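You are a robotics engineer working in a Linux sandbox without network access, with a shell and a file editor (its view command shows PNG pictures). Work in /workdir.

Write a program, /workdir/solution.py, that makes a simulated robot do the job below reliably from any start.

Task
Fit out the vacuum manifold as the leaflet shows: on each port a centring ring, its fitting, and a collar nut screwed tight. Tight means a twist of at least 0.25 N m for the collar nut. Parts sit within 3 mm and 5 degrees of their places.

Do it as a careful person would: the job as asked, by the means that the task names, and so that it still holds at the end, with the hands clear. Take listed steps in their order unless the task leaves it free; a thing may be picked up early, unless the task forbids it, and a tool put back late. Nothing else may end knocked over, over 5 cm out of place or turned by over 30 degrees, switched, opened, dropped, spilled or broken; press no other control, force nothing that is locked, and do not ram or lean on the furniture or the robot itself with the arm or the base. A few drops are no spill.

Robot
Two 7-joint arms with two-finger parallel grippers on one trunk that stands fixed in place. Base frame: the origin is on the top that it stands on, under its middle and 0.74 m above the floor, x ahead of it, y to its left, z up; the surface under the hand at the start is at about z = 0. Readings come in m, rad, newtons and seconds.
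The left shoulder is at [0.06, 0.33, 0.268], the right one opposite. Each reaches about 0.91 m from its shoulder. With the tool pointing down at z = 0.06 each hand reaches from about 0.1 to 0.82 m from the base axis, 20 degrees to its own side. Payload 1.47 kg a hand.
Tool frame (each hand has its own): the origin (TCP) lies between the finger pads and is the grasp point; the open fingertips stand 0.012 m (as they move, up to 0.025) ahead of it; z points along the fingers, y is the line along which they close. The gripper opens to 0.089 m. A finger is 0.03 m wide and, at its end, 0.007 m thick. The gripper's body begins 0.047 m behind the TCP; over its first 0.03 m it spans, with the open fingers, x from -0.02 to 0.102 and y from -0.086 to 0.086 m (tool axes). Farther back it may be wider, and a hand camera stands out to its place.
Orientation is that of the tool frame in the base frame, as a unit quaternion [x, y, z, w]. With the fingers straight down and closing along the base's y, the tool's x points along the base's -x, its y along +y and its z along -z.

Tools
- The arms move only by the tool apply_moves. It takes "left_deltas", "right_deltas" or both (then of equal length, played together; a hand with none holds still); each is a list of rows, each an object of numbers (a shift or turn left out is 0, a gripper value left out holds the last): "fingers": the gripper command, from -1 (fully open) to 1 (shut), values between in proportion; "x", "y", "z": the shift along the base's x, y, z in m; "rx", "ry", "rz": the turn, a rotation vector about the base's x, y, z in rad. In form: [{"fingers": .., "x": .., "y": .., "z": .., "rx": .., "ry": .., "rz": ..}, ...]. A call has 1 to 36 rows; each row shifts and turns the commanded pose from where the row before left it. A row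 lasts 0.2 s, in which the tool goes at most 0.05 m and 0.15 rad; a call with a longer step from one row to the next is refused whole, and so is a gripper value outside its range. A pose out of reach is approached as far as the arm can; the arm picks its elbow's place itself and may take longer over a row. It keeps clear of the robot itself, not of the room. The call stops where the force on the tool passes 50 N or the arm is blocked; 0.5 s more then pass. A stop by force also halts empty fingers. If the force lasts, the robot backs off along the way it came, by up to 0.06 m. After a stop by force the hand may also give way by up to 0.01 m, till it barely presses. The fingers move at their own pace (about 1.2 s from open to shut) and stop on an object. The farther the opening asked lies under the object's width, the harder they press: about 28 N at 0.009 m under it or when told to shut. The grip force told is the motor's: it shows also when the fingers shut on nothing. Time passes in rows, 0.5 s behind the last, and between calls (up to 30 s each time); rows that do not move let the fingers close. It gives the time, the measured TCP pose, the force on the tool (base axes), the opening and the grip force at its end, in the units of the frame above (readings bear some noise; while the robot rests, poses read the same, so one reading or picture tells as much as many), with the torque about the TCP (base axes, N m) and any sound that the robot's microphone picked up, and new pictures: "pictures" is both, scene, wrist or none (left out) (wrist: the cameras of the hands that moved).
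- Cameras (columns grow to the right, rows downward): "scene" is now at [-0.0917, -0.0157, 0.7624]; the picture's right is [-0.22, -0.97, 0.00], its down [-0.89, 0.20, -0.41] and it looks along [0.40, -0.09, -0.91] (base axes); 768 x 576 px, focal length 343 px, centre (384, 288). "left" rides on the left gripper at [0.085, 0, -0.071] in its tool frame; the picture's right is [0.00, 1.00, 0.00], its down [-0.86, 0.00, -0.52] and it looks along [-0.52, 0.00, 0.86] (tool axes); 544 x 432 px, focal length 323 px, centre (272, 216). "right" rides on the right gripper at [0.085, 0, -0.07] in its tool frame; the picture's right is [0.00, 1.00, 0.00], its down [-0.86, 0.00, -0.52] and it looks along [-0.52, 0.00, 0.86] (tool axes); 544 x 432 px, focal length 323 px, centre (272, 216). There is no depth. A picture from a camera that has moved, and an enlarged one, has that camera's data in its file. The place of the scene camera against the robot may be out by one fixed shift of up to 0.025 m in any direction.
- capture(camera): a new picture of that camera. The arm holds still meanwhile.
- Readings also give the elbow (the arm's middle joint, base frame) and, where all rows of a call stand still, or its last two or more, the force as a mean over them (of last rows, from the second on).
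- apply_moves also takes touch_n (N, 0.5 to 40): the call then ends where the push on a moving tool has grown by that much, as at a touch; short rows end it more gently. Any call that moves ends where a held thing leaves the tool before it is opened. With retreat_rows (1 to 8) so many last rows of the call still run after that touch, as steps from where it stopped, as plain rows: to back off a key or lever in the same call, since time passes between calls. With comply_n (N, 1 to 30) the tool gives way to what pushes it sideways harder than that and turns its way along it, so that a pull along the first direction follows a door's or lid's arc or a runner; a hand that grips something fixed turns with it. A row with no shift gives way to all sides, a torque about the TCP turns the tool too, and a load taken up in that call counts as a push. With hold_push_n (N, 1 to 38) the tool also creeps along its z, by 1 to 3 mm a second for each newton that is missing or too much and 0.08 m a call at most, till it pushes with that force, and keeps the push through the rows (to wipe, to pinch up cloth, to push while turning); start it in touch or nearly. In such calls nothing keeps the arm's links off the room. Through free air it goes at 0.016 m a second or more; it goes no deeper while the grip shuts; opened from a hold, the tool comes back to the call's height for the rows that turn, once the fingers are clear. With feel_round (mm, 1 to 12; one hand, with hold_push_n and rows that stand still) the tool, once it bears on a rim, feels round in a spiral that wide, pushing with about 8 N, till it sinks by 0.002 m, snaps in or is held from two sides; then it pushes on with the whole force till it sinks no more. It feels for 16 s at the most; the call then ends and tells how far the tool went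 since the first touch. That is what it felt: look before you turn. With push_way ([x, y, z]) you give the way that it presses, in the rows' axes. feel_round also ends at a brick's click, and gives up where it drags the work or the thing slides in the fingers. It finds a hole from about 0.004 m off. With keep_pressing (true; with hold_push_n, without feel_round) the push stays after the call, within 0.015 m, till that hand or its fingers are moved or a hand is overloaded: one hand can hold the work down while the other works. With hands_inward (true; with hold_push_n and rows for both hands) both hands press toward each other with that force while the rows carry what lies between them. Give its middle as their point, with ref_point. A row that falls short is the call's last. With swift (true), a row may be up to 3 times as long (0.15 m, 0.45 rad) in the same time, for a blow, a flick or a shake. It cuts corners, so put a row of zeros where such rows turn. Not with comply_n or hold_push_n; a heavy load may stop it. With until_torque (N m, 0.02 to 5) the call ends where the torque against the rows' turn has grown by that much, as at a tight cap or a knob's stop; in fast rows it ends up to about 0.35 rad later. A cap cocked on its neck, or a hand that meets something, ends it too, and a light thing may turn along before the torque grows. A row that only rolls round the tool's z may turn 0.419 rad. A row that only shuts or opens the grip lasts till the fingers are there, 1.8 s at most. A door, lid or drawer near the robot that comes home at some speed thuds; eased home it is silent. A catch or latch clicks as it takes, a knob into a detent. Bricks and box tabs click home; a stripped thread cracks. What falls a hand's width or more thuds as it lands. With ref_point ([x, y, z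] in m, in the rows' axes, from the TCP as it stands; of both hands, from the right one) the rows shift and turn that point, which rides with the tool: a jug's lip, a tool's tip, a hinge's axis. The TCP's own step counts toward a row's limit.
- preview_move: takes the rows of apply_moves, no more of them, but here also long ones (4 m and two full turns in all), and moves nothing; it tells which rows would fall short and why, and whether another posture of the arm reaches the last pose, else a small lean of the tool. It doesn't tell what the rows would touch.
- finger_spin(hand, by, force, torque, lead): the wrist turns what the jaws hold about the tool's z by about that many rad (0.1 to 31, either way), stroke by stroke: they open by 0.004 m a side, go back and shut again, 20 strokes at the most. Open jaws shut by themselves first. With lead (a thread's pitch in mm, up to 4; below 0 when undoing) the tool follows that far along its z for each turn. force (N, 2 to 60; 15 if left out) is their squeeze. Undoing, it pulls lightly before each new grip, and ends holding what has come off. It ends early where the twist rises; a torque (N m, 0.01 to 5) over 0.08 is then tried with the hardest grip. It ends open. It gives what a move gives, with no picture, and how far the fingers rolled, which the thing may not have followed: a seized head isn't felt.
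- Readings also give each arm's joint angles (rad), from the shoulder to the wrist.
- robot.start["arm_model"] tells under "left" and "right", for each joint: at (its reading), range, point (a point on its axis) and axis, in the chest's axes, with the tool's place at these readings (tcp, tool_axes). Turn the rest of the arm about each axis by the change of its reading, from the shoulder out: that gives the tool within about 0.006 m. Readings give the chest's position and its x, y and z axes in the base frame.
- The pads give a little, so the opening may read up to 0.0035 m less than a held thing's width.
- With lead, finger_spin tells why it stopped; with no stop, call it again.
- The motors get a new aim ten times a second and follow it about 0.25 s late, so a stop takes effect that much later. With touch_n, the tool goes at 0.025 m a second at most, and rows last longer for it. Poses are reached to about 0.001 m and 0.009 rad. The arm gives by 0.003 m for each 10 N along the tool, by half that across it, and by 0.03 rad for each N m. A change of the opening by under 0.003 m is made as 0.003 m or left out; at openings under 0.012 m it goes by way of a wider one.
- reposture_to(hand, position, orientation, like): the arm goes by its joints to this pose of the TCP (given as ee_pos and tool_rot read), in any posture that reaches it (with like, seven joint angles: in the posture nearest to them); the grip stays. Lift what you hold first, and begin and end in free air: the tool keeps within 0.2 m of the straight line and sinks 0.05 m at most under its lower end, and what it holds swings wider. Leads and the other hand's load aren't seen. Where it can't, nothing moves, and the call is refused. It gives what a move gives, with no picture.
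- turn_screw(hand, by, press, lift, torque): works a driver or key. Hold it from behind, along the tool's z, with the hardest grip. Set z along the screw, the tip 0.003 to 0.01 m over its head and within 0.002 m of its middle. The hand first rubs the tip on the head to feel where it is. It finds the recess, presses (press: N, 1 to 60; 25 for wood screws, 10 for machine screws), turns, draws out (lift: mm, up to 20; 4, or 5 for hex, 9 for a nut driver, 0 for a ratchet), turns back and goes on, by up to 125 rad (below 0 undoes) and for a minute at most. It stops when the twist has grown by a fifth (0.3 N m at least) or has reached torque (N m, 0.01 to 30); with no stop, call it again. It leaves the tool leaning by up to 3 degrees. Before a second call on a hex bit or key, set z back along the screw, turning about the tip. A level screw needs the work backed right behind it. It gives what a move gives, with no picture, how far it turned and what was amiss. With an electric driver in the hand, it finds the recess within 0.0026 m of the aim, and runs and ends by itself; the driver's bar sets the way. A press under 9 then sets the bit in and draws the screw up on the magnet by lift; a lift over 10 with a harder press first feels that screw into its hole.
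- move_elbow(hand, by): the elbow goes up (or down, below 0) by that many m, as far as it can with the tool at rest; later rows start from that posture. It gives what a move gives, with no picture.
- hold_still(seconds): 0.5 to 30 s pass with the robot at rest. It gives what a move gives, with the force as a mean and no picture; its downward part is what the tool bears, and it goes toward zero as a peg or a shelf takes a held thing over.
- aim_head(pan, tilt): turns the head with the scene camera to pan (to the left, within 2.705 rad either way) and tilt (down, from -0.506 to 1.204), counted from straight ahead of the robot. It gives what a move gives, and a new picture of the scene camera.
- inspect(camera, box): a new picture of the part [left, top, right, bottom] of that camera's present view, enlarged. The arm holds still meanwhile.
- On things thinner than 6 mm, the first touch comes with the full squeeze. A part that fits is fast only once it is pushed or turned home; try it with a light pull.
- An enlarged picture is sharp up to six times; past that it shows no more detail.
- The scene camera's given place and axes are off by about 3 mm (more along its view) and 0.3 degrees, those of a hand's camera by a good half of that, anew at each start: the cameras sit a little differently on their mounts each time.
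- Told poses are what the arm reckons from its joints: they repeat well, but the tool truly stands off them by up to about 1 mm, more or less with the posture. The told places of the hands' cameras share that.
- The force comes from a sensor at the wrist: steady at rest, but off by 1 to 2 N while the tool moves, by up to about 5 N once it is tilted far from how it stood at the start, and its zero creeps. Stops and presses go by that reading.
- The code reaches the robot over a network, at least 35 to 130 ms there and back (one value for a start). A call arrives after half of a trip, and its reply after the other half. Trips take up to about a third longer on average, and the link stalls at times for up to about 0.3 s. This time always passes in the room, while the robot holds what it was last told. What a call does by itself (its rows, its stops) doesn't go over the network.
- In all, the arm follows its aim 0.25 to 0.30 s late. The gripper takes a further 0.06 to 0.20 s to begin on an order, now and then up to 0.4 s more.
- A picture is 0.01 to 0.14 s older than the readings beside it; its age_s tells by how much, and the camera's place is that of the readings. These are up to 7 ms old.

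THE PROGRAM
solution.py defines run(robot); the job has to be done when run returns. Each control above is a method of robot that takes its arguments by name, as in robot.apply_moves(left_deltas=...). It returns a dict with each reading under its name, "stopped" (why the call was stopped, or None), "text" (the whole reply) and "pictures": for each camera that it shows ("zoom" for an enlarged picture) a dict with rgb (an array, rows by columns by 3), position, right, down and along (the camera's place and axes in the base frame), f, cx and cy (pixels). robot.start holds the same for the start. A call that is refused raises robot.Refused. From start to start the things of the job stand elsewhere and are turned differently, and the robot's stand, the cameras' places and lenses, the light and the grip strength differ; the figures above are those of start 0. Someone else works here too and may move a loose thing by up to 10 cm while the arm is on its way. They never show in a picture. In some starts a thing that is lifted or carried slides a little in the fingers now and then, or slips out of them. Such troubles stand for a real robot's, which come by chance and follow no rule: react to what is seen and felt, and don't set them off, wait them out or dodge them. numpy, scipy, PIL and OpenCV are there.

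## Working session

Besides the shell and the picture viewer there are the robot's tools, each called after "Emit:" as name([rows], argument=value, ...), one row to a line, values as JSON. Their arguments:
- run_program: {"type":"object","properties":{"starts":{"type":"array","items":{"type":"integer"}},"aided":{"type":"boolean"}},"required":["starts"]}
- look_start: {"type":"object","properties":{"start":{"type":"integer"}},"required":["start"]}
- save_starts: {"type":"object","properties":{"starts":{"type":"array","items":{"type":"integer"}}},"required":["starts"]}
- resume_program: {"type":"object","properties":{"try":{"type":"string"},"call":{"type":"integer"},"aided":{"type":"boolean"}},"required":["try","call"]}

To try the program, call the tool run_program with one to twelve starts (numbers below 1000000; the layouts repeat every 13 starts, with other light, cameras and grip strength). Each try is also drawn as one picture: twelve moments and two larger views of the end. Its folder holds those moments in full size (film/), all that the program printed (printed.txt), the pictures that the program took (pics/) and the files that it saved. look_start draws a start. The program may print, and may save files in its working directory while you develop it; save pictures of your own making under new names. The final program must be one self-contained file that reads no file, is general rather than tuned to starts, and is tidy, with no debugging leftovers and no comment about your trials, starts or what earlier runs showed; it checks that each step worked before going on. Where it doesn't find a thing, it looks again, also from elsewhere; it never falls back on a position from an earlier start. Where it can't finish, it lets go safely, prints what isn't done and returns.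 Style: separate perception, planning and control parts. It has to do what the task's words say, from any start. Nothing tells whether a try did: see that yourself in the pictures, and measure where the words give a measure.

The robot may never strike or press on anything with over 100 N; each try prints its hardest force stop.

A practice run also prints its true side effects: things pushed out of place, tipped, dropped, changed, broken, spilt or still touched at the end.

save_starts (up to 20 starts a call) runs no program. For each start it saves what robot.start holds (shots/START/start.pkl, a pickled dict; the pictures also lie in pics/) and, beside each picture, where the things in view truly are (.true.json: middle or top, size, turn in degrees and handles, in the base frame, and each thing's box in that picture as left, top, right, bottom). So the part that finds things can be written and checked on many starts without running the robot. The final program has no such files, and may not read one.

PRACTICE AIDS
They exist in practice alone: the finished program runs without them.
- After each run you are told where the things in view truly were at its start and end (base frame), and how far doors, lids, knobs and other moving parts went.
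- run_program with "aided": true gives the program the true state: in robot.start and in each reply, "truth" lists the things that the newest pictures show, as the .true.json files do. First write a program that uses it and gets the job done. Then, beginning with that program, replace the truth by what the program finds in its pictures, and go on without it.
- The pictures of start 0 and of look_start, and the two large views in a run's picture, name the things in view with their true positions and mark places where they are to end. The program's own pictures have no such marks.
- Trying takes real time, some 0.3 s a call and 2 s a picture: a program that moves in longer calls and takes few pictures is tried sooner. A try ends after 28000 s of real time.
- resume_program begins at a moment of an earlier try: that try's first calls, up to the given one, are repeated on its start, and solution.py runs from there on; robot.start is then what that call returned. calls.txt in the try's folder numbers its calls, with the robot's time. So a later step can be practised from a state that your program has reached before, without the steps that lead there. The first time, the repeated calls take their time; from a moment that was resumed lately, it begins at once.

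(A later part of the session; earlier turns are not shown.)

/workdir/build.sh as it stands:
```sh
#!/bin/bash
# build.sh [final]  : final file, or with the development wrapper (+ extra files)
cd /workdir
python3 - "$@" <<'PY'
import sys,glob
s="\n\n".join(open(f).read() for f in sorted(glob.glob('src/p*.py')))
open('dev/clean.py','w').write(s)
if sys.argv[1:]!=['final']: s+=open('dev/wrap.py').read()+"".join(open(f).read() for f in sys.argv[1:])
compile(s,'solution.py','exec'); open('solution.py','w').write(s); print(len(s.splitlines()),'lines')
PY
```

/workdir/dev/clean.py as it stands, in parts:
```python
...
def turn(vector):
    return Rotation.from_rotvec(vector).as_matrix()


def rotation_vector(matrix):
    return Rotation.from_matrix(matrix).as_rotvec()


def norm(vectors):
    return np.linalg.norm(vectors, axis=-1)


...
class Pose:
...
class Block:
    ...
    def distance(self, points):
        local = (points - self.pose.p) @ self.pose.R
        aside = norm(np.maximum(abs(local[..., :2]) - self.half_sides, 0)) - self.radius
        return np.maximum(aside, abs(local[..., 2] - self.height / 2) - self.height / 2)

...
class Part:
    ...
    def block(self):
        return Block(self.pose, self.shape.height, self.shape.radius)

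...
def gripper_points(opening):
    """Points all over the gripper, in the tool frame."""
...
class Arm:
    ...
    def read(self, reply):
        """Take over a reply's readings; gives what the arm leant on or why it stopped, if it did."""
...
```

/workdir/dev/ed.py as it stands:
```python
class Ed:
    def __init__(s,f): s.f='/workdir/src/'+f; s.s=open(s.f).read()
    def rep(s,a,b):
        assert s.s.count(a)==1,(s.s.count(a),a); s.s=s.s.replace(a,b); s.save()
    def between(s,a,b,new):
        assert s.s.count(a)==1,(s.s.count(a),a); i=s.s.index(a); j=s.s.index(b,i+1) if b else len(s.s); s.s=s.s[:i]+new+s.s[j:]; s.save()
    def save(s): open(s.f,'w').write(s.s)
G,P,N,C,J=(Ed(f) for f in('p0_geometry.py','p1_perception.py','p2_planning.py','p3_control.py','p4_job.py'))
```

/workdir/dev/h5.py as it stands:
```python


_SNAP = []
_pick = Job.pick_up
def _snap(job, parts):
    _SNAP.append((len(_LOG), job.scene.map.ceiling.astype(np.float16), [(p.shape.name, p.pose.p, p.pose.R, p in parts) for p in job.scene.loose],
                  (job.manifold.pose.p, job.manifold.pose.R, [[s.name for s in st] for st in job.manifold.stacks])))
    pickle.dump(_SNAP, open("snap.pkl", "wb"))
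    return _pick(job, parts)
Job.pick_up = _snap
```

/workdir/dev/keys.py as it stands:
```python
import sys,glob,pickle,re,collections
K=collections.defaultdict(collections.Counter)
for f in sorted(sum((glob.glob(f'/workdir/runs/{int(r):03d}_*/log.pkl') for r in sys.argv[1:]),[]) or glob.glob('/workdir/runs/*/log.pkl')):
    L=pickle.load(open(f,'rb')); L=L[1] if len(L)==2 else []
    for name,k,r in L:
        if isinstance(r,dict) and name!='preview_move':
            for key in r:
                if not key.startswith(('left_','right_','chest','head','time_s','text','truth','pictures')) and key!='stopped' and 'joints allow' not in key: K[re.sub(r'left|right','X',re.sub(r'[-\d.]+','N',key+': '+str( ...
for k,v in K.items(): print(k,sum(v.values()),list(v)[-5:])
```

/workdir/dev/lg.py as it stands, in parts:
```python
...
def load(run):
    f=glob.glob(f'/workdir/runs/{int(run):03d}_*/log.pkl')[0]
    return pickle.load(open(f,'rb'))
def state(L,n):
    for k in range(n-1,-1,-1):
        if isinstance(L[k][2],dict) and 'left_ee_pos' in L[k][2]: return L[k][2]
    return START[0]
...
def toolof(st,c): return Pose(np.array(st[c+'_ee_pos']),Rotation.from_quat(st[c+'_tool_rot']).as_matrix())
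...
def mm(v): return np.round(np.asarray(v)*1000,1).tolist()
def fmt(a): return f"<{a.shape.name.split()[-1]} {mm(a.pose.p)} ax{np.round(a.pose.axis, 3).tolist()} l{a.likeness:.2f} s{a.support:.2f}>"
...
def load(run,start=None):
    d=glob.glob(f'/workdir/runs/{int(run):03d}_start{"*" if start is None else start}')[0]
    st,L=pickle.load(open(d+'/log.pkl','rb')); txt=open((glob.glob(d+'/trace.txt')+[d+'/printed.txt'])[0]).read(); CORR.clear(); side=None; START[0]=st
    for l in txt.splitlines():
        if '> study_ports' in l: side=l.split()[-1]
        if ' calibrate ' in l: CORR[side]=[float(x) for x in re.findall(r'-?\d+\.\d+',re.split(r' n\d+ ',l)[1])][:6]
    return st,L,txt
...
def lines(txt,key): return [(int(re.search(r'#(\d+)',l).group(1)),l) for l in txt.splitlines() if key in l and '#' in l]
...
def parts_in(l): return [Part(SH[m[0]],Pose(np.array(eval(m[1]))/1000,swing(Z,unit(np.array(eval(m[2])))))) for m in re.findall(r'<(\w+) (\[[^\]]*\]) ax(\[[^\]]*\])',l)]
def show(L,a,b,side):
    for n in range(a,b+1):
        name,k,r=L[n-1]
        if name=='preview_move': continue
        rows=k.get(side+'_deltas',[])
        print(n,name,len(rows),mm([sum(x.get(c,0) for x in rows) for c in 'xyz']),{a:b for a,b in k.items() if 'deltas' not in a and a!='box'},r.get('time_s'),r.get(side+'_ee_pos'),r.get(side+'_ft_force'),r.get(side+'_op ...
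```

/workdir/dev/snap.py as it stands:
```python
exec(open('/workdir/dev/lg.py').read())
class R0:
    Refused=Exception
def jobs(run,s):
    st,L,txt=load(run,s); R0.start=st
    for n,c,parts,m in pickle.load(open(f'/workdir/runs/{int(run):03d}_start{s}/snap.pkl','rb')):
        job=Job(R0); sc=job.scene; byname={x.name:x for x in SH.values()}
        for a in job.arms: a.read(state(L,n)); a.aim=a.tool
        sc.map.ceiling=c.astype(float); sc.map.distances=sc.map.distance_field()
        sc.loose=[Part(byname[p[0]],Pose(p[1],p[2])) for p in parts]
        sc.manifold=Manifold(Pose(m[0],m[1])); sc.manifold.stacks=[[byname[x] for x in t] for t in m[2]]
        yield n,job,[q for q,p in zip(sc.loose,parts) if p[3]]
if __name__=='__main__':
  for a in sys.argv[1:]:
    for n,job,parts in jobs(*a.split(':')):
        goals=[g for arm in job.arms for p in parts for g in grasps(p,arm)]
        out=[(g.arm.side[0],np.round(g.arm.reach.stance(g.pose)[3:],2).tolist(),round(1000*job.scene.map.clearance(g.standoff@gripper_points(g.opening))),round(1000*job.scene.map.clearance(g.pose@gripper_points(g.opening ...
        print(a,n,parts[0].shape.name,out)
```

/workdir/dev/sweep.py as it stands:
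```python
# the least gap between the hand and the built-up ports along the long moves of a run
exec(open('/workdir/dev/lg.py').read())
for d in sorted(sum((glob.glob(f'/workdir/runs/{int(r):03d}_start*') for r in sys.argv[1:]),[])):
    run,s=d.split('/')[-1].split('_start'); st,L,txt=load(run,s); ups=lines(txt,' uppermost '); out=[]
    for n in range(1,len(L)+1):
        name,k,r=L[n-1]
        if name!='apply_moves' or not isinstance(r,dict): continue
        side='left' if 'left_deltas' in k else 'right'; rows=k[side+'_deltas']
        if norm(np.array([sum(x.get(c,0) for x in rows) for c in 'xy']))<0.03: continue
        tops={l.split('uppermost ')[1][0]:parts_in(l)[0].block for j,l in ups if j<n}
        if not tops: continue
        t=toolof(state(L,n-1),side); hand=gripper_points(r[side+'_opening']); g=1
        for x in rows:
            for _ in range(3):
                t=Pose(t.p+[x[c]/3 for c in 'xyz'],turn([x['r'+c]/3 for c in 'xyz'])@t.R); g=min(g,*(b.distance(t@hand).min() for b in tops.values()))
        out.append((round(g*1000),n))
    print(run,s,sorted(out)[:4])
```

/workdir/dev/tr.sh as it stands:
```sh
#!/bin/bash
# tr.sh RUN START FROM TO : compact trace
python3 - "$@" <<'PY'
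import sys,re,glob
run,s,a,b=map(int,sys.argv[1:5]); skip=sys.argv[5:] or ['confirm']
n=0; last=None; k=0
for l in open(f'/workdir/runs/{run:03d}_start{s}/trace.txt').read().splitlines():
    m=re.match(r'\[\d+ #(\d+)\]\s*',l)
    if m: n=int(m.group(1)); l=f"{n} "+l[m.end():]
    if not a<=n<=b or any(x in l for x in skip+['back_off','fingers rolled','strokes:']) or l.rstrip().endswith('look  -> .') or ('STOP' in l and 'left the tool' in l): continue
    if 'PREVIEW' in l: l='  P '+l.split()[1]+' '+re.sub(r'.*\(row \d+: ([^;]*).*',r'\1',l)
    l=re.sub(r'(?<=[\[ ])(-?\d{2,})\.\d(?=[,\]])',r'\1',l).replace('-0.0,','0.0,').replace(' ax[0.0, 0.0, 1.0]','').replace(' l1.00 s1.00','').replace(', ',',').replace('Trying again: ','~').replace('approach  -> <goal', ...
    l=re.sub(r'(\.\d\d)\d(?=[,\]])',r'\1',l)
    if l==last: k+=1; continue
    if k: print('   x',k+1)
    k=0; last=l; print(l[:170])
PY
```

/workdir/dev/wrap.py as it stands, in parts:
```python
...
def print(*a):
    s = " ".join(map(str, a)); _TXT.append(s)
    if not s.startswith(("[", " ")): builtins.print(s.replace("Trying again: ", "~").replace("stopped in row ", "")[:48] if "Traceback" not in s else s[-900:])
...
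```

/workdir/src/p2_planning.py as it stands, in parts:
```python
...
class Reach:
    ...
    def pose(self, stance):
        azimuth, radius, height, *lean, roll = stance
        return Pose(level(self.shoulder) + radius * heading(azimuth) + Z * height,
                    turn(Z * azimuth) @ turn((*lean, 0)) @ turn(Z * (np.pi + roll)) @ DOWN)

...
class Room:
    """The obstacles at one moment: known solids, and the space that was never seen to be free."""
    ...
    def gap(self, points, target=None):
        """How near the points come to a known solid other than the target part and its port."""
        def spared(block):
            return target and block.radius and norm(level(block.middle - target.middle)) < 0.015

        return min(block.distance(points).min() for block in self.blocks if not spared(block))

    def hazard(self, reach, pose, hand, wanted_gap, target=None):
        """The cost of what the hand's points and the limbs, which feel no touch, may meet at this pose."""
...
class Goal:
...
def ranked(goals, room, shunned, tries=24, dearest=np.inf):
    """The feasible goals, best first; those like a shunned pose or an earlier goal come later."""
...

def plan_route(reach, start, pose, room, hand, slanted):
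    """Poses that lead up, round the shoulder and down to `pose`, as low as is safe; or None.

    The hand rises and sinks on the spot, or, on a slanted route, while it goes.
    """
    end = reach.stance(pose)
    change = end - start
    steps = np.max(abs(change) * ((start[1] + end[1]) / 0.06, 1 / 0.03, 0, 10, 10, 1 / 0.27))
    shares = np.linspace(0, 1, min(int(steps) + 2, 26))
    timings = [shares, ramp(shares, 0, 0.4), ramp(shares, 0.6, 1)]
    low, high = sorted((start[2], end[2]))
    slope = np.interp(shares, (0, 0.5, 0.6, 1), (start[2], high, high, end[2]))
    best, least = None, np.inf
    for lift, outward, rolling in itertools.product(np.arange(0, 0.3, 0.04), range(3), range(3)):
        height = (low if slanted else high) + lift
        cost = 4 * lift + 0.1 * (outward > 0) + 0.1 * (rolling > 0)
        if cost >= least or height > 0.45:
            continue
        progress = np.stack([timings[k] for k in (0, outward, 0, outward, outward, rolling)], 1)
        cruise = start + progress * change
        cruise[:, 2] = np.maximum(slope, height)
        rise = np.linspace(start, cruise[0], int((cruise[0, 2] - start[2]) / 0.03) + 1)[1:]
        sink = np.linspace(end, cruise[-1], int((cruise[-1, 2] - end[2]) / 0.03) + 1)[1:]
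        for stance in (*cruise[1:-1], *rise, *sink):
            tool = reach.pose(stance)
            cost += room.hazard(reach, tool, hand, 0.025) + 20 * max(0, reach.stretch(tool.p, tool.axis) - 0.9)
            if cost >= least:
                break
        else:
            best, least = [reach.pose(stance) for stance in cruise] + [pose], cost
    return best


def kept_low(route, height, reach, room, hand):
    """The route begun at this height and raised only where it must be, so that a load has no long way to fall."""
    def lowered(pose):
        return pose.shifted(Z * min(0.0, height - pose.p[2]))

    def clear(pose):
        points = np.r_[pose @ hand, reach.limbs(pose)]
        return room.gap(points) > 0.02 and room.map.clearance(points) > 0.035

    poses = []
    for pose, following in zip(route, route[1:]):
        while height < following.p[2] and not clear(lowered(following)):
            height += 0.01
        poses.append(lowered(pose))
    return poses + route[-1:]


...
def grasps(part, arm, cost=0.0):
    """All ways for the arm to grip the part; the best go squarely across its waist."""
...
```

Emit:
run_program(starts=[104,52,102,59,47,48], aided=true)

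```text
start 104: the program ran to its end; ended at 776 s after 296 calls; force stops 0; side effects: none; picture: runs/033_start104/film.png
truly, at the start (base frame, m): centring ring middle [0.143, -0.063, 0.007], turned -12.0 degrees; vent plug middle [0.516, 0.184, 0.024], turned 163.0 degrees; centring ring middle [0.189, 0.172, 0.007], turned 82.0 degrees; vacuum sensor middle [0.384, -0.065, 0.026], turned -140.0 degrees; centring ring middle [0.261, 0.108, 0.007], turned 3.0 degrees; hose nozzle middle [0.129, 0.017, 0.024], turned -1.0 degrees; collar nut middle [0.322, -0.283, 0.013], turned -104.0 degrees; collar nut middle [0.155, -0.183, 0.013], turned 109.0 degrees; collar nut middle [0.374, -0.162, 0.013], turned 107.0 degrees; stirrer gland middle [0.262, -0.469, 0.077], turned -90.0 degrees; leaflet middle [0.558, -0.095, 0.133], turned -90.0 degrees; paddle stirrer middle [0.475, -0.565, 0.09], turned -90.0 degrees; stem thermometer middle [0.2, -0.469, 0.049], turned -90.0 degrees; gland cap middle [0.3, -0.58, 0.007], turned -90.0 degrees; scrap tray middle [0.29, 0.287, 0.018], turned -90.0 degrees
truly, at the end (base frame, m): vent plug middle [0.26, -0.018, 0.106], turned 123.0 degrees; vacuum sensor middle [0.26, -0.108, 0.108], turned -151.0 degrees; hose nozzle middle [0.261, -0.198, 0.106], turned 10.0 degrees; collar nut middle [0.26, -0.018, 0.08], turned -151.0 degrees; collar nut middle [0.26, -0.198, 0.08], turned -151.0 degrees; collar nut middle [0.26, -0.108, 0.08], turned 101.0 degrees; hand nut middle [0.26, 0.518, 0.084], turned -90.0 degrees; stirrer gland middle [0.262, -0.469, 0.077], turned -90.0 degrees; stem thermometer middle [0.2, -0.469, 0.049], turned -90.0 degrees; pump cover middle [0.26, 0.472, 0.077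], turned -90.0 degrees; hand nut middle [0.26, 0.426, 0.084], turned -90.0 degrees; bearing plate middle [0.26, 0.472, 0.061], turned -90.0 degrees; wear plate middle [0.26, 0.472, 0.052], turned -90.0 degrees; thermometer pocket middle [0.138, -0.469, 0.05], turned -90.0 degrees; glass kettle middle [0.303, -0.725, 0.07], turned -90.0 degrees; gland cap middle [0.3, -0.58, 0.007], turned -90.0 degrees
The manifold is fitted out.
sim 775.7 real 649 cpu 85 calls 296 pics 65

start 52: the program ran to its end; ended at 769 s after 315 calls; force stops 0; side effects: none; picture: runs/033_start52/film.png
truly, at the start (base frame, m): centring ring middle [0.143, -0.063, 0.007], turned -12.0 degrees; vent plug middle [0.516, 0.184, 0.024], turned 163.0 degrees; centring ring middle [0.189, 0.172, 0.007], turned 82.0 degrees; vacuum sensor middle [0.384, -0.065, 0.026], turned -140.0 degrees; centring ring middle [0.261, 0.108, 0.007], turned 3.0 degrees; hose nozzle middle [0.129, 0.017, 0.024], turned -1.0 degrees; collar nut middle [0.322, -0.283, 0.013], turned -104.0 degrees; collar nut middle [0.155, -0.183, 0.013], turned 109.0 degrees; collar nut middle [0.374, -0.162, 0.013], turned 107.0 degrees; stirrer gland middle [0.262, -0.469, 0.077], turned -90.0 degrees; leaflet middle [0.558, -0.095, 0.133], turned -90.0 degrees; stem thermometer middle [0.2, -0.469, 0.049], turned -90.0 degrees; paddle stirrer middle [0.475, -0.565, 0.09], turned -90.0 degrees; scrap tray middle [0.29, 0.287, 0.018], turned -90.0 degrees; gland cap middle [0.3, -0.58, 0.007], turned -90.0 degrees
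truly, at the end (base frame, m): vent plug middle [0.26, -0.018, 0.106], turned 122.0 degrees; vacuum sensor middle [0.26, -0.108, 0.108], turned -160.0 degrees; hose nozzle middle [0.259, -0.198, 0.106], turned 10.0 degrees; collar nut middle [0.26, -0.018, 0.08], turned -151.0 degrees; collar nut middle [0.26, -0.198, 0.08], turned 132.0 degrees; collar nut middle [0.26, -0.108, 0.08], turned 99.0 degrees; hand nut middle [0.26, 0.518, 0.084], turned -90.0 degrees; stirrer gland middle [0.262, -0.469, 0.077], turned -90.0 degrees; stem thermometer middle [0.2, -0.469, 0.049], turned -90.0 degrees; pump cover middle [0.26, 0.472, 0.077], turned -90.0 degrees; hand nut middle [0.26, 0.426, 0.084], turned -90.0 degrees; bearing plate middle [0.26, 0.472, 0.061], turned -90.0 degrees; wear plate middle [0.26, 0.472, 0.052], turned -90.0 degrees; thermometer pocket middle [0.138, -0.469, 0.05], turned -90.0 degrees; glass kettle middle [0.303, -0.725, 0.07], turned -90.0 degrees; gland cap middle [0.3, -0.58, 0.007], turned -90.0 degrees
~the centring ring is no longer where it was.
~6 (left hand): the held thing left the tool; th
The manifold is fitted out.
sim 769.0 real 677 cpu 119 calls 315 pics 84

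start 102: the program ran to its end; ended at 747 s after 281 calls; force stops 0; side effects: none; picture: runs/033_start102/film.png
truly, at the start (base frame, m): centring ring middle [0.399, -0.063, 0.007], turned -87.0 degrees; vent plug middle [0.166, 0.112, 0.024], turned 148.0 degrees; centring ring middle [0.392, 0.019, 0.007], turned 65.0 degrees; vacuum sensor middle [0.191, 0.183, 0.026], turned 127.0 degrees; centring ring middle [0.47, 0.171, 0.007], turned 52.0 degrees; hose nozzle middle [0.153, -0.039, 0.024], turned 149.0 degrees; collar nut middle [0.212, -0.32, 0.013], turned 175.0 degrees; collar nut middle [0.365, -0.298, 0.013], turned -16.0 degrees; collar nut middle [0.342, -0.161, 0.013], turned -153.0 degrees; leaflet middle [0.579, -0.106, 0.133], turned -91.0 degrees; scrap tray middle [0.29, 0.287, 0.018], turned -90.0 degrees; stirrer gland middle [0.262, -0.469, 0.077], turned -90.0 degrees; stem thermometer middle [0.2, -0.469, 0.049], turned -90.0 degrees; hand nut middle [0.26, 0.426, 0.084], turned -90.0 degrees; leaflet middle [0.539, 0.472, 0.133], turned -90.0 degrees; paddle stirrer middle [0.475, -0.565, 0.09], turned -90.0 degrees
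truly, at the end (base frame, m): vent plug middle [0.26, -0.018, 0.106], turned 148.0 degrees; vacuum sensor middle [0.26, -0.108, 0.108], turned 105.0 degrees; hose nozzle middle [0.261, -0.198, 0.106], turned 168.0 degrees; collar nut middle [0.26, -0.198, 0.08], turned -128.0 degrees; collar nut middle [0.26, -0.108, 0.08], turned -7.0 degrees; collar nut middle [0.26, -0.018, 0.08], turned 178.0 degrees; hand nut middle [0.26, 0.518, 0.084], turned -90.0 degrees; stirrer gland middle [0.262, -0.469, 0.077], turned -90.0 degrees; stem thermometer middle [0.2, -0.469, 0.049], turned -90.0 degrees; pump cover middle [0.26, 0.472, 0.077], turned -90.0 degrees; hand nut middle [0.26, 0.426, 0.084], turned -90.0 degrees; bearing plate middle [0.26, 0.472, 0.061], turned -90.0 degrees; wear plate middle [0.26, 0.472, 0.052], turned -90.0 degrees; thermometer pocket middle [0.138, -0.469, 0.05], turned -90.0 degrees; glass kettle middle [0.303, -0.725, 0.07], turned -90.0 degrees; gland cap middle [0.3, -0.58, 0.007], turned -90.0 degrees
The manifold is fitted out.
sim 747.2 real 579 cpu 61 calls 281 pics 62

start 59: the program ran to its end; ended at 930 s after 378 calls; force stops 0; side effects: none; picture: runs/033_start59/film.png
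truly, at the start (base frame, m): centring ring middle [0.35, -0.035, 0.007], turned -161.0 degrees; vent plug middle [0.363, -0.218, 0.024], turned -19.0 degrees; centring ring middle [0.359, 0.029, 0.007], turned 57.0 degrees; vacuum sensor middle [0.211, 0.076, 0.026], turned -31.0 degrees; centring ring middle [0.026, 0.097, 0.007], turned -108.0 degrees; hose nozzle middle [0.266, 0.18, 0.024], turned -34.0 degrees; collar nut middle [0.155, -0.128, 0.013], turned 26.0 degrees; collar nut middle [0.328, -0.302, 0.013], turned -35.0 degrees; collar nut middle [0.499, -0.359, 0.013], turned 167.0 degrees; leaflet middle [0.529, -0.09, 0.133], turned -94.0 degrees; stirrer gland middle [0.262, -0.469, 0.077], turned -90.0 degrees; stem thermometer middle [0.2, -0.469, 0.049], turned -90.0 degrees; scrap tray middle [0.29, 0.287, 0.018], turned -90.0 degrees; paddle stirrer middle [0.475, -0.565, 0.09], turned -90.0 degrees
truly, at the end (base frame, m): centring ring middle [0.26, -0.018, 0.079], turned -132.0 degrees; vent plug middle [0.261, -0.018, 0.106], turned 1.0 degrees; centring ring middle [0.26, -0.198, 0.079], turned -4.0 degrees; vacuum sensor middle [0.26, -0.107, 0.108], turned -49.0 degrees; hose nozzle middle [0.26, -0.198, 0.106], turned -74.0 degrees; collar nut middle [0.26, -0.108, 0.08], turned -6.0 degrees; collar nut middle [0.26, -0.018, 0.08], turned -14.0 degrees; collar nut middle [0.26, -0.198, 0.08], turned 177.0 degrees; hand nut middle [0.26, 0.518, 0.084], turned -90.0 degrees; stirrer gland middle [0.262, -0.469, 0.077], turned -90.0 degrees; stem thermometer middle [0.2, -0.469, 0.049], turned -90.0 degrees; pump cover middle [0.26, 0.472, 0.077], turned -90.0 degrees; hand nut middle [0.26, 0.426, 0.084], turned -90.0 degrees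; bearing plate middle [0.26, 0.472, 0.061], turned -90.0 degrees; wear plate middle [0.26, 0.472, 0.052], turned -90.0 degrees; thermometer pocket middle [0.138, -0.469, 0.05], turned -90.0 degrees
~5 (left hand): the held thing left the tool; th
~the centring ring is no longer where it was.
~the collar nut is no longer where it was.
The manifold is fitted out.
sim 929.8 real 812 cpu 140 calls 378 pics 88

start 47: the program ran to its end; ended at 1098 s after 436 calls; force stops 0; side effects: none; picture: runs/033_start47/film.png
truly, at the start (base frame, m): centring ring middle [0.347, -0.041, 0.007], turned 88.0 degrees; vent plug middle [0.443, 0.181, 0.024], turned 10.0 degrees; centring ring middle [0.403, -0.047, 0.007], turned 3.0 degrees; vacuum sensor middle [0.347, 0.046, 0.026], turned -8.0 degrees; centring ring middle [0.289, 0.182, 0.007], turned 11.0 degrees; hose nozzle middle [0.145, -0.093, 0.024], turned -59.0 degrees; collar nut middle [0.4, -0.15, 0.013], turned 120.0 degrees; collar nut middle [0.144, -0.188, 0.013], turned 71.0 degrees; collar nut middle [0.322, -0.334, 0.013], turned -71.0 degrees; glass kettle middle [0.303, -0.725, 0.07], turned -90.0 degrees; stirrer gland middle [0.262, -0.469, 0.077], turned -90.0 degrees; stem thermometer middle [0.2, -0.469, 0.049], turned -90.0 degrees; gland cap middle [0.3, -0.58, 0.007], turned -90.0 degrees; paddle stirrer middle [0.475, -0.565, 0.09], turned -90.0 degrees; head plate middle [0.152, -0.595, 0.022], turned 90.0 degrees; leaflet middle [0.624, -0.725, 0.133], turned -90.0 degrees
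truly, at the end (base frame, m): vent plug middle [0.26, -0.018, 0.106], turned -30.0 degrees; vacuum sensor middle [0.261, -0.108, 0.108], turned -28.0 degrees; hose nozzle middle [0.26, -0.197, 0.106], turned 113.0 degrees; collar nut middle [0.26, -0.198, 0.08], turned -167.0 degrees; collar nut middle [0.26, -0.108, 0.08], turned 22.0 degrees; collar nut middle [0.26, -0.018, 0.08], turned -44.0 degrees; hand nut middle [0.26, 0.518, 0.084], turned -90.0 degrees; stirrer gland middle [0.262, -0.469, 0.077], turned -90.0 degrees; stem thermometer middle [0.2, -0.469, 0.049], turned -90.0 degrees; pump cover middle [0.26, 0.472, 0.077], turned -90.0 degrees; hand nut middle [0.26, 0.426, 0.084], turned -90.0 degrees; bearing plate middle [0.26, 0.472, 0.061], turned -90.0 degrees; wear plate middle [0.26, 0.472, 0.052], turned -90.0 degrees; thermometer pocket middle [0.138, -0.469, 0.05], turned -90.0 degrees; glass kettle middle [0.303, -0.725, 0.07], turned -90.0 degrees; gland cap middle [0.3, -0.58, 0.007], turned -90.0 degrees
~4 (left hand): the held thing left the tool; th
~5 (left hand): the held thing left the tool; th
~4 (left hand): the held thing left the tool; th
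~2 (left hand): the held thing left the tool; th
The manifold is fitted out.
sim 1098.4 real 953 cpu 180 calls 436 pics 106

start 48: the program ran to its end; ended at 797 s after 311 calls; force stops 0; side effects: none; picture: runs/033_start48/film.png
truly, at the start (base frame, m): centring ring middle [0.297, 0.067, 0.007], turned 179.0 degrees; vent plug middle [0.373, -0.06, 0.024], turned -174.0 degrees; centring ring middle [0.082, -0.026, 0.007], turned 63.0 degrees; vacuum sensor middle [0.429, 0.207, 0.026], turned 170.0 degrees; centring ring middle [0.134, -0.179, 0.007], turned 50.0 degrees; hose nozzle middle [0.275, 0.167, 0.024], turned 53.0 degrees; collar nut middle [0.331, -0.156, 0.013], turned 71.0 degrees; collar nut middle [0.257, -0.318, 0.013], turned 80.0 degrees; collar nut middle [0.17, -0.045, 0.013], turned -20.0 degrees; paddle stirrer middle [0.475, -0.565, 0.09], turned -90.0 degrees; leaflet middle [0.549, -0.068, 0.133], turned -90.0 degrees; glass kettle middle [0.303, -0.725, 0.07], turned -90.0 degrees; leaflet middle [0.624, -0.725, 0.133], turned -90.0 degrees; scrap tray middle [0.29, 0.287, 0.018], turned -90.0 degrees
truly, at the end (base frame, m): vent plug middle [0.26, -0.019, 0.106], turned 177.0 degrees; vacuum sensor middle [0.26, -0.108, 0.108], turned 119.0 degrees; hose nozzle middle [0.26, -0.199, 0.106], turned 23.0 degrees; collar nut middle [0.26, -0.198, 0.08], turned 14.0 degrees; collar nut middle [0.26, -0.108, 0.08], turned 93.0 degrees; collar nut middle [0.26, -0.018, 0.08], turned -19.0 degrees; hand nut middle [0.26, 0.518, 0.084], turned -90.0 degrees; stirrer gland middle [0.262, -0.469, 0.077], turned -90.0 degrees; stem thermometer middle [0.2, -0.469, 0.049], turned -90.0 degrees;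 pump cover middle [0.26, 0.472, 0.077], turned -90.0 degrees; hand nut middle [0.26, 0.426, 0.084], turned -90.0 degrees; bearing plate middle [0.26, 0.472, 0.061], turned -90.0 degrees; wear plate middle [0.26, 0.472, 0.052], turned -90.0 degrees; thermometer pocket middle [0.138, -0.469, 0.05], turned -90.0 degrees; glass kettle middle [0.303, -0.725, 0.07], turned -90.0 degrees; gland cap middle [0.3, -0.58, 0.007], turned -90.0 degrees
~the centring ring is no longer where it was.
The manifold is fitted out.
sim 796.7 real 682 cpu 118 calls 311 pics 70
```

```bash
cd /workdir; python3 dev/sweep.py 33; python3 dev/keys.py 33 | grep -i "lean\|heard"; bash dev/tr.sh 33 47 0 440 confirm line_up lower_onto uppermost turn_nut spin "  P " | cut -c1-135 | grep -v "find_held.*s0.[89]" | sed -n 12,90p
```

```text
033 102 [(-13, 252), (15, 192), (15, 201), (20, 182)]
033 104 [(14, 173), (23, 163), (26, 271), (28, 84)]
033 47 [(10, 292), (20, 212), (22, 221), (22, 383)]
033 48 [(14, 115), (15, 205), (18, 284), (19, 214)]
033 52 [(14, 288), (14, 299), (15, 184), (21, 121)]
033 59 [(20, 199), (20, 294), (21, 187), (21, 257)]
41 go left [260,-108,270] st[-1.14,0.48,0.27,0.0,0.0,0.7] c0.00> 
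44 go left [260,-108,170] st[-1.14,0.48,0.17,0.0,0.0,-0.7] c0.00> 
47 go left [260,-108,230] st[-1.14,0.48,0.23,0.0,0.0,-1.7] c0.40> 
48 calibrate <pose [260,-108,0.0]> -> <pose [260,-107,0.0]> n11 [-0.5,-0.2,1.9] [-0.1,-1.7,-0.8]
48 > pick_up [<ring [345,-40,0.0] l0.99 s0.93>,<ring [287,183,-0.0] l0.88 s0.94>,<ring [402,-46,0.0] l0.97 s0.97>]
50 go left [345,-40,27] st[-0.91,0.47,0.03,0.0,0.0,-1.7] c0.05> 
60 grip left <ring [347,-40,0.0] l0.99 s0.93> -> True tcp[347,-40,27] F[0.1,-0.3,0.8] op0.0325 sq2.0 held<ring [347,-40,0.5] ax[-0.00,0
61 > put_on 0
64 go left [261,-17,99] st[-1.05,0.4,0.1,0.0,0.0,-1.05] c0.00> 
72 > pick_up [<ring [287,183,-0.0] l0.88 s0.94>,<ring [402,-46,0.0] l0.97 s0.97>]
78 go left [403,-45,340] st[-0.83,0.51,0.34,0.0,0.0,0.0] c0.00> 
79 look  -> . -ring
81 go left [403,-45,28] st[-0.83,0.51,0.03,0.09,-0.04,-1.96] c0.44>  cpu3.4
90 grip left <ring [403,-46,0.0] l0.97 s0.97> -> True tcp[405,-46,27] F[0.3,-0.6,0.8] op0.0328 sq2.5 held<ring [403,-46,0.5] ax[-0.00,0
91 > put_on 1
94 go left [262,-107,99] st[-1.14,0.48,0.1,0.1,-0.04,-2.0] c0.00> 
100 > pick_up [<ring [292,178,-0.0] l0.88 s0.94>]
102 go left [293,180,340] st[-0.57,0.28,0.34,0.0,0.0,0.0] c0.00> 
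103 look  -> . -ring
106 go left [293,180,29] st[-0.57,0.28,0.03,0.23,0.1,-1.18] c2.06>  cpu9.5
113 grip left <ring [289,182,-0.0] l0.88 s0.94> -> True tcp[289,184,29] F[-0.2,0.2,0.3] op0.0328 sq2.6 held<ring [289,182,-0.1] ax[0.00
114 > set_down 
116 go left [221,112,29] st[-0.93,0.27,0.03,0.23,0.1,-1.16] c-0.76> 
118 > lose <ring [220,109,-0.1] ax[-0.00,0.0,1.0]>
122 look  -> . +<ring [220,109,0.0]> -ring
122 > pick_up [<ring [220,109,0.0]>]
124 go left [220,109,27] st[-0.94,0.27,0.03,0.0,0.0,-1.15] c0.02> 
130 grip left <ring [220,109,0.0]> -> True tcp[220,110,27] F[0.1,-0.1,0.7] op0.0328 sq2.1 held<ring [220,109,0.3]>
131 > put_on 2
133 go left [261,-196,99] st[-1.21,0.56,0.1,0.0,0.0,-0.71] c0.00> 
140 > pick_up [<plug [443,180,0.0] l0.94 s0.87>]
142 go left [443,180,46] st[-0.37,0.41,0.05,0.0,0.0,-0.68] c0.09> 
143 look  -> . -ring
148 grip left <plug [443,180,0.0] l0.94 s0.87> -> True tcp[443,181,47] F[0.8,0.2,0.2] op0.0255 sq28.2 held<plug [443,181,0.2] ax[0.0,-0
149 > put_on 0
151 go left [261,-17,129] st[-1.05,0.4,0.13,0.0,0.0,-0.7] c0.00> 
157 > pick_up [<sensor [347,46,0.0] l0.93 s0.88>]
159 go left [347,46,46] st[-0.78,0.4,0.05,0.0,0.0,-0.62] c0.04> 
160 look  -> . -plug
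165 grip left <sensor [347,46,0.0] l0.93 s0.88> -> True tcp[346,45,46] F[0.5,0.1,0.1] op0.0269 sq28.0 held<sensor [346,45,0.2] ax[-0.00
166 > put_on 1
168 go left [260,-107,128] st[-1.14,0.48,0.13,0.0,0.0,-0.6] c0.00> 
169 find_held <pose [261,-107,182]> <sensor [-0.2,0.0,46] ax[-0.00,0.0,-1.0]> 0.0269 -> <sensor [-0.4,-0.2,46] ax[-0.00,0.0,-1.0] l1.00
174 > pick_up [<nozzle [147,-93,0.0] l0.96 s0.79>]
176 go left [147,-93,45] st[-1.37,0.43,0.05,0.0,0.0,-1.08] c0.04> 
177 look  -> . -sensor
182 grip left <nozzle [145,-92,0.0] l0.96 s0.79> -> True tcp[146,-92,45] F[0.4,0.2,0.0] op0.0157 sq28.0 held<nozzle [145,-93,0.2] ax[0.
~stopped in row 4 (left hand): the held thing left the tool.
185 find_held <pose [146,-93,92]> <nozzle [0.5,0.0,45] ax[-0.00,0.0,-1.0]> 0.0000 -> <nozzle [0.5,0.0,45] ax[-0.00,0.0,-1.0] l1.00 s0.0
185 > lose <nozzle [145,-93,46] ax[0.00,0.00,1.0]>
188 look  -> . +<nozzle [103,-59,19] ax[-0.77,0.58,-0.25] l1.00 s0.82> -nozzle cpu3.4
188 > pick_up [<nozzle [103,-59,19] ax[-0.77,0.58,-0.25] l1.00 s0.82>]
190 go left [77,-40,31] st[-1.52,0.37,0.03,-0.29,0.24,0.88] c8.17> 
196 grip left <nozzle [102,-59,19] ax[-0.77,0.58,-0.23] l1.00 s0.82> -> True tcp[77,-39,30] F[0.5,0.1,-0.2] op0.016 sq27.8 held<nozzle 
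~stopped in row 5 (left hand): the held thing left the tool.
199 find_held <pose [97,-55,96]> <nozzle [34,0.0,-1.0] ax[-0.81,0.0,0.57]> 0.0000 -> <nozzle [29,3.6,-8.1] ax[-0.61,0.0,0.78] l1.00 s0.
199 > lose <nozzle [123,-75,85] ax[-0.77,0.58,-0.24]>
201 look  -> . +<nozzle [104,-47,19] ax[-0.84,0.48,-0.24] l0.90 s0.90> -nozzle
203 go left [260,-17,210] st[-1.05,0.4,0.21,0.0,0.0,0.83] c0.00> 
206 go left [260,-107,210] st[-1.14,0.48,0.21,0.0,0.0,0.83] c0.00> 
209 go left [260,-197,210] st[-1.21,0.56,0.21,0.0,0.0,0.83] c0.00> 
210 > pick_up [<nozzle [104,-47,19] ax[-0.84,0.48,-0.24] l0.90 s0.90>]
212 go left [76,-31,31] st[-1.53,0.36,0.03,-0.32,0.2,1.01] c8.21> 
218 grip left <nozzle [105,-49,19] ax[-0.7,0.66,-0.25] l0.90 s0.90> -> True tcp[76,-31,31] F[0.5,0.2,0.1] op0.016 sq27.6 held<nozzle [1
219 > set_down 
221 go left [214,106,37] st[-0.97,0.27,0.04,-0.61,0.05,1.49] c5.74> 
223 > lose <nozzle [241,122,18] ax[-0.86,-0.50,-0.03]>
227 look  -> . +<nozzle [239,119,18] ax[-0.86,-0.50,-0.03]> -nozzle
227 > pick_up [<nozzle [239,119,18] ax[-0.86,-0.50,-0.03]>]
229 go left [202,97,32] st[-1.02,0.27,0.03,0.75,-0.01,1.55] c3.92> 
235 grip left <nozzle [237,118,19] ax[-0.83,-0.50,-0.22]> -> True tcp[200,96,32] F[0.5,0.0,-0.2] op0.016 sq27.6 held<nozzle [237,118,18
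236 > set_down 
239 go left [239,113,45] st[-0.88,0.28,0.05,-0.73,0.42,1.05] c-0.04> 
241 > lose <nozzle [224,110,4.1] ax[-0.19,-0.03,0.98]>
244 look  -> . +<nozzle [224,112,0.0]> -nozzle
244 > pick_up [<nozzle [224,112,0.0]>]
246 go left [224,112,45] st[-0.92,0.27,0.04,0.0,0.0,1.1] c0.02> 
252 grip left <nozzle [223,112,0.0]> -> True tcp[223,112,44] F[0.9,0.1,0.2] op0.016 sq28.0 held<nozzle [224,112,0.3] ax[-0.00,0.00,1.0]
~stopped in row 4 (left hand): the held thing left the tool.
```

```bash
cd /workdir && bash dev/tr.sh 33 102 238 258 confirm; cat > /tmp/a.py <<'E'
exec(open('/workdir/dev/lg.py').read())
for s,n in ((102,252),):
    st,L,txt=load(33,s); ups=lines(txt,' uppermost ')
    name,k,r=L[n-1]; side='left' if 'left_deltas' in k else 'right'; rows=k[side+'_deltas']
    show(L,n-4,n+2,side)
    tops={l.split('uppermost ')[1][0]:parts_in(l)[0] for j,l in ups if j<n}
    print(s,n,side,[fmt(p) for p in tops.values()],state(L,n-1)[side+'_opening'],r[side+'_opening'])
    t=toolof(state(L,n-1),side); hand=gripper_points(r[side+'_opening'])
    for i,x in enumerate(rows):
        for _ in range(3):
            t=Pose(t.p+[x[c]/3 for c in 'xyz'],turn([x['r'+c]/3 for c in 'xyz'])@t.R)
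            d,key,j=min((b.block.distance(t@hand).min(),key,b.block.distance(t@hand).argmin()) for key,b in tops.items())
            if d<0.02: print('  ',i,mm(t.p),round(d*1000),key,mm(hand[j]),mm(t@hand[j]))
    print(mm(t.p))
E
python3 /tmp/a.py
```

```text
240 go right [260,-108,101] st[0.84,0.3,0.1,0.0,0.0,-1.54] c0.00> 
242 spin right 25.0000 0.4500 -> False tcp[259,-108,98] F[-0.7,0.3,0.1] op0.0744 sq0.1
243 STOP finger_spin the twist at the wrist rose to the torque asked for
243 spin right 25.0000 0.4500 -> True tcp[260,-107,96] F[-0.6,0.4,0.1] op0.0748 sq0.1
245 uppermost 1 -> <nut [260,-107,66] ax[0.00,-0.00,1.0] l0.70 s0.92> home[260,-108]
245 > pick_up [<nut [212,-319,-0.0] l0.98 s0.92>]
  P left the arm is stretched
253 go left [212,-319,29] st[-1.34,0.67,0.03,0.0,0.0,1.34] c0.34>  cpu2.8
254 look  -> . -nut
248 apply_moves 0 [0, 0, 0] {} 607.5 [0.2466, 0.5648, 0.3596] [-0.1, 0.6, -0.1] 0.0736  []
249 move_elbow 0 [0, 0, 0] {'hand': 'left', 'by': 0.2} 608.6 [0.2466, 0.5648, 0.3595] [0.1, 0.5, 0.1] 0.0736  []
252 apply_moves 36 [-33.8, -884.7, -269.9] {} 619.4 [0.2138, -0.3208, 0.0894] [-0.1, 0.4, 0.0] 0.0636  []
253 apply_moves 2 [-0.0, 0.0, 0.0] {} 620.4 [0.2128, -0.3201, 0.0898] [-0.1, 0.4, -0.1] 0.0636  []
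254 capture 0 [0, 0, 0] {'camera': 'left'} None None None None  []
102 252 left ['<nut [260.2, -18.1, 67.1] ax[0.002, -0.006, 1.0] l1.00 s1.00>', '<nut [260.2, -107.2, 66.8] ax[0.006, -0.004, 1.0] l1.00 s1.00>', '<nozzle [261.1, -198.3, 82.6] ax[0.001, 0.0, 1.0] l1.00 s1.00>'] 0.0736 0.0636
   30 [312.0, -187.0, 157.1] 19 2 [-15.5, 31.8, 20.0] [293.3, -217.0, 137.1]
   31 [296.9, -214.8, 143.6] 10 2 [-15.5, -31.8, 6.7] [284.1, -181.9, 136.9]
   32 [290.6, -223.8, 139.1] 0 2 [-15.5, -31.8, 20.0] [277.6, -190.9, 119.1]
   32 [284.2, -232.8, 134.6] -8 2 [-15.5, -31.8, 20.0] [271.0, -200.0, 114.6]
   32 [277.9, -241.8, 130.1] -13 2 [-15.5, -38.8, 20.0] [264.8, -202.1, 110.1]
   33 [271.5, -250.8, 125.6] -10 2 [-9.0, -44.8, 12.0] [265.0, -205.6, 113.6]
   33 [265.2, -259.8, 121.1] -1 2 [-9.0, -44.8, 12.0] [258.4, -214.6, 109.1]
   33 [258.8, -268.8, 116.6] 6 2 [-14.0, -53.8, -20.0] [247.1, -214.4, 136.6]
   34 [251.1, -277.3, 112.1] 8 2 [14.0, -53.8, -20.0] [267.0, -224.0, 132.1]
   34 [243.5, -285.8, 107.6] 13 2 [0.0, -61.8, -36.0] [245.2, -224.0, 143.6]
   34 [235.8, -294.3, 103.1] 8 2 [14.0, -76.9, -36.0] [251.4, -217.8, 139.1]
   35 [228.2, -302.9, 98.6] 15 2 [14.0, -76.9, -36.0] [243.2, -226.2, 134.6]
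[212.8, -319.9, 89.6]
```

```bash
cd /workdir && cat > /tmp/e.py <<'E'
exec(open('/workdir/dev/ed.py').read())
N.rep("def plan_route(",'''def waypoints(route):
    """Poses along a route, short of its end, so close together that no obstacle fits in between."""
    for before, after in zip(route, route[1:]):
        shift, spin = after.p - before.p, rotation_vector(after.R @ before.R.T)
        for share in np.linspace(0, 1, int((norm(shift) + 0.05 * norm(spin)) / 0.022 + 0.9), endpoint=False):
            yield Pose(before.p + share * shift, turn(share * spin) @ before.R)


def plan_route(''')
N.rep("cost = 4 * lift + 0.1 * (outward > 0) + 0.1 * (rolling > 0)","cost = 7 * lift + 0.2 * (outward > 0) + 0.2 * (rolling > 0)")
N.between("        rise = np.linspace(start, cruise[0]","            cost += room.hazard(reach, tool, hand, 0.025)","""        route = [reach.pose(stance) for stance in cruise] + [pose]
        for tool in itertools.islice(waypoints([reach.pose(start), *route]), 1, None):
""")
N.rep("best, least = [reach.pose(stance) for stance in cruise] + [pose], cost","best, least = route, cost")
N.rep("not clear(lowered(following)):","not all(map(clear, waypoints([lowered(following), lowered(pose)]))):")
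E
python3 /tmp/e.py && bash build.sh dev/h5.py && sed -n '/^def waypoints/,/^def righting_cost/p' src/p2_planning.py && cat > /tmp/a.py <<'E'
import sys; sys.argv=['x']
exec(open('/workdir/dev/snap.py').read())
for s in (102,48,52):
  for n,job,parts in jobs(33,s):
    room=Room(job.scene); out=[]
    for arm in job.arms:
      for g in ranked([g for p in parts for g in grasps(p,arm)],room,[],tries=1):
        hand=np.unique(np.r_[gripper_points(arm.opening),gripper_points(g.opening)],axis=0)
        for sl in (False,True):
            t=time.time(); r=plan_route(arm.reach,arm.stance,g.standoff,room,hand,sl); t=time.time()-t
            if not r: out.append(f'{arm.side[0]} none {t:.1f}s'); continue
            fine=[Pose(a.p+k*(b.p-a.p),turn(k*rotation_vector(b.R@a.R.T))@a.R) for a,b in zip([arm.tool]+r,r) for k in np.linspace(0,1,12)]
            out.append(f"{arm.side[0]} gap{1000*min(room.gap(p@hand) for p in fine):.0f} z{r[-2].p[2]:.2f} {t:.1f}s")
    print(s,n,' | '.join(out))
E
python3 /tmp/a.py
```

```text
1930 lines
def waypoints(route):
    """Poses along a route, short of its end, so close together that no obstacle fits in between."""
    for before, after in zip(route, route[1:]):
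        shift, spin = after.p - before.p, rotation_vector(after.R @ before.R.T)
        for share in np.linspace(0, 1, int((norm(shift) + 0.05 * norm(spin)) / 0.022 + 0.9), endpoint=False):
            yield Pose(before.p + share * shift, turn(share * spin) @ before.R)


def plan_route(reach, start, pose, room, hand, slanted):
    """Poses that lead up, round the shoulder and down to `pose`, as low as is safe; or None.

    The hand rises and sinks on the spot, or, on a slanted route, while it goes.
    """
    end = reach.stance(pose)
    change = end - start
    steps = np.max(abs(change) * ((start[1] + end[1]) / 0.06, 1 / 0.03, 0, 10, 10, 1 / 0.27))
    shares = np.linspace(0, 1, min(int(steps) + 2, 26))
    timings = [shares, ramp(shares, 0, 0.4), ramp(shares, 0.6, 1)]
    low, high = sorted((start[2], end[2]))
    slope = np.interp(shares, (0, 0.5, 0.6, 1), (start[2], high, high, end[2]))
    best, least = None, np.inf
    for lift, outward, rolling in itertools.product(np.arange(0, 0.3, 0.04), range(3), range(3)):
        height = (low if slanted else high) + lift
        cost = 7 * lift + 0.2 * (outward > 0) + 0.2 * (rolling > 0)
        if cost >= least or height > 0.45:
            continue
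        progress = np.stack([timings[k] for k in (0, outward, 0, outward, outward, rolling)], 1)
        cruise = start + progress * change
        cruise[:, 2] = np.maximum(slope, height)
        route = [reach.pose(stance) for stance in cruise] + [pose]
        for tool in itertools.islice(waypoints([reach.pose(start), *route]), 1, None):
            cost += room.hazard(reach, tool, hand, 0.025) + 20 * max(0, reach.stretch(tool.p, tool.axis) - 0.9)
            if cost >= least:
                break
        else:
            best, least = route, cost
    return best


def kept_low(route, height, reach, room, hand):
    """The route begun at this height and raised only where it must be, so that a load has no long way to fall."""
    def lowered(pose):
        return pose.shifted(Z * min(0.0, height - pose.p[2]))

    def clear(pose):
        points = np.r_[pose @ hand, reach.limbs(pose)]
        return room.gap(points) > 0.02 and room.map.clearance(points) > 0.035

    poses = []
    for pose, following in zip(route, route[1:]):
        while height < following.p[2] and not all(map(clear, waypoints([lowered(following), lowered(pose)]))):
            height += 0.01
        poses.append(lowered(pose))
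    return poses + route[-1:]


def righting_cost(axis):
102 49 l gap54 z0.23 0.0s | l gap54 z0.09 0.0s | r gap46 z0.36 1.8s | r gap46 z0.29 3.5s
102 77 l gap45 z0.15 0.0s | l gap40 z0.09 0.0s | r gap54 z0.36 1.5s | r gap54 z0.33 4.0s
102 105 l gap44 z0.19 0.2s | l gap44 z0.17 0.4s | r gap54 z0.36 1.4s | r gap54 z0.33 3.8s
102 127 l gap21 z0.15 0.0s | l gap21 z0.09 0.0s | r gap21 z0.36 0.1s | r gap21 z0.09 0.1s
102 151 l gap16 z0.18 0.0s | l gap16 z0.09 0.0s | r gap16 z0.36 1.9s | r gap16 z0.09 0.2s
102 171 l gap17 z0.18 0.0s | l gap17 z0.09 0.0s | r gap20 z0.36 0.1s | r gap20 z0.17 0.8s
102 190 l gap20 z0.18 0.0s | l gap20 z0.17 0.1s | r gap44 z0.36 0.0s | r gap44 z0.09 0.0s
102 216 l gap44 z0.21 0.0s | l gap28 z0.09 0.0s | r gap44 z0.36 0.0s | r gap44 z0.09 0.0s
102 245 l gap31 z0.36 1.3s | l gap20 z0.17 2.9s | r gap27 z0.21 0.1s | r gap21 z0.09 0.1s
48 49 l gap29 z0.23 0.0s | l gap22 z0.09 0.0s | r gap23 z0.36 0.1s | r gap23 z0.25 2.2s
48 58 l gap26 z0.09 0.0s | l gap26 z0.09 0.0s | r gap26 z0.36 2.0s | r gap26 z0.33 4.0s
48 79 l gap32 z0.15 1.6s | l gap32 z0.09 0.3s | r gap43 z0.36 1.1s | r gap38 z0.09 0.0s
48 104 l gap4 z0.15 2.3s | l gap6 z0.10 0.2s | r gap4 z0.36 1.8s | r gap6 z0.10 4.0s
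48 120 l gap36 z0.09 0.0s | l gap36 z0.09 0.0s | r gap30 z0.36 0.1s | r gap20 z0.09 0.4s
48 138 l gap21 z0.15 0.0s | l gap21 z0.09 0.0s | r gap21 z0.36 1.7s | r gap21 z0.33 3.5s
48 158 l gap16 z0.18 0.0s | l gap16 z0.09 0.0s | r gap16 z0.36 1.4s | r gap16 z0.33 3.7s
48 178 l gap20 z0.18 0.0s | l gap20 z0.09 0.0s | r gap20 z0.36 0.1s | r gap20 z0.25 2.0s
48 203 l gap19 z0.18 0.1s | l gap18 z0.13 0.2s | r gap10 z0.36 0.1s | r gap10 z0.21 1.2s
48 241 l gap36 z0.21 1.3s | l gap10 z0.09 1.2s | r gap42 z0.36 0.6s | r gap42 z0.09 0.1s
48 270 l gap23 z0.21 1.0s | l gap18 z0.09 0.1s | r gap23 z0.36 1.1s | r gap23 z0.29 2.4s
52 49 l gap28 z0.23 0.0s | l gap28 z0.09 0.0s | r gap29 z0.36 0.1s | r gap23 z0.09 0.4s
52 70 l gap39 z0.33 0.0s | l gap36 z0.09 0.0s | r gap30 z0.36 0.1s | r gap23 z0.09 0.4s
52 91 l gap45 z0.15 0.0s | l gap45 z0.09 0.0s | r gap54 z0.36 2.2s | r gap47 z0.09 1.3s
52 110 l gap20 z0.15 0.0s | l gap20 z0.09 0.0s | r gap20 z0.36 0.1s | r gap20 z0.13 0.5s
52 133 l gap21 z0.35 2.9s | l gap21 z0.33 2.7s | r gap21 z0.36 1.6s | r gap21 z0.29 4.3s
52 153 l gap16 z0.18 0.0s | l gap16 z0.09 0.0s | r gap16 z0.36 1.4s | r gap16 z0.33 3.0s
52 173 l gap20 z0.18 0.0s | l gap20 z0.09 0.0s | r gap20 z0.36 0.1s | r gap14 z0.09 0.1s
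52 193 l gap27 z0.18 0.0s | l gap27 z0.09 0.0s | r gap32 z0.36 0.0s | r gap32 z0.09 0.0s
52 218 l gap22 z0.21 0.0s | l gap20 z0.09 0.0s | r gap26 z0.36 1.2s | r gap26 z0.29 2.7s
52 248 l gap29 z0.21 0.8s | l gap29 z0.09 0.7s | r gap18 z0.36 0.9s | r gap18 z0.17 1.6s
52 268 l gap16 z0.21 1.2s | l gap16 z0.09 1.2s | r gap14 z0.36 1.0s | r gap11 z0.09 1.1s
```

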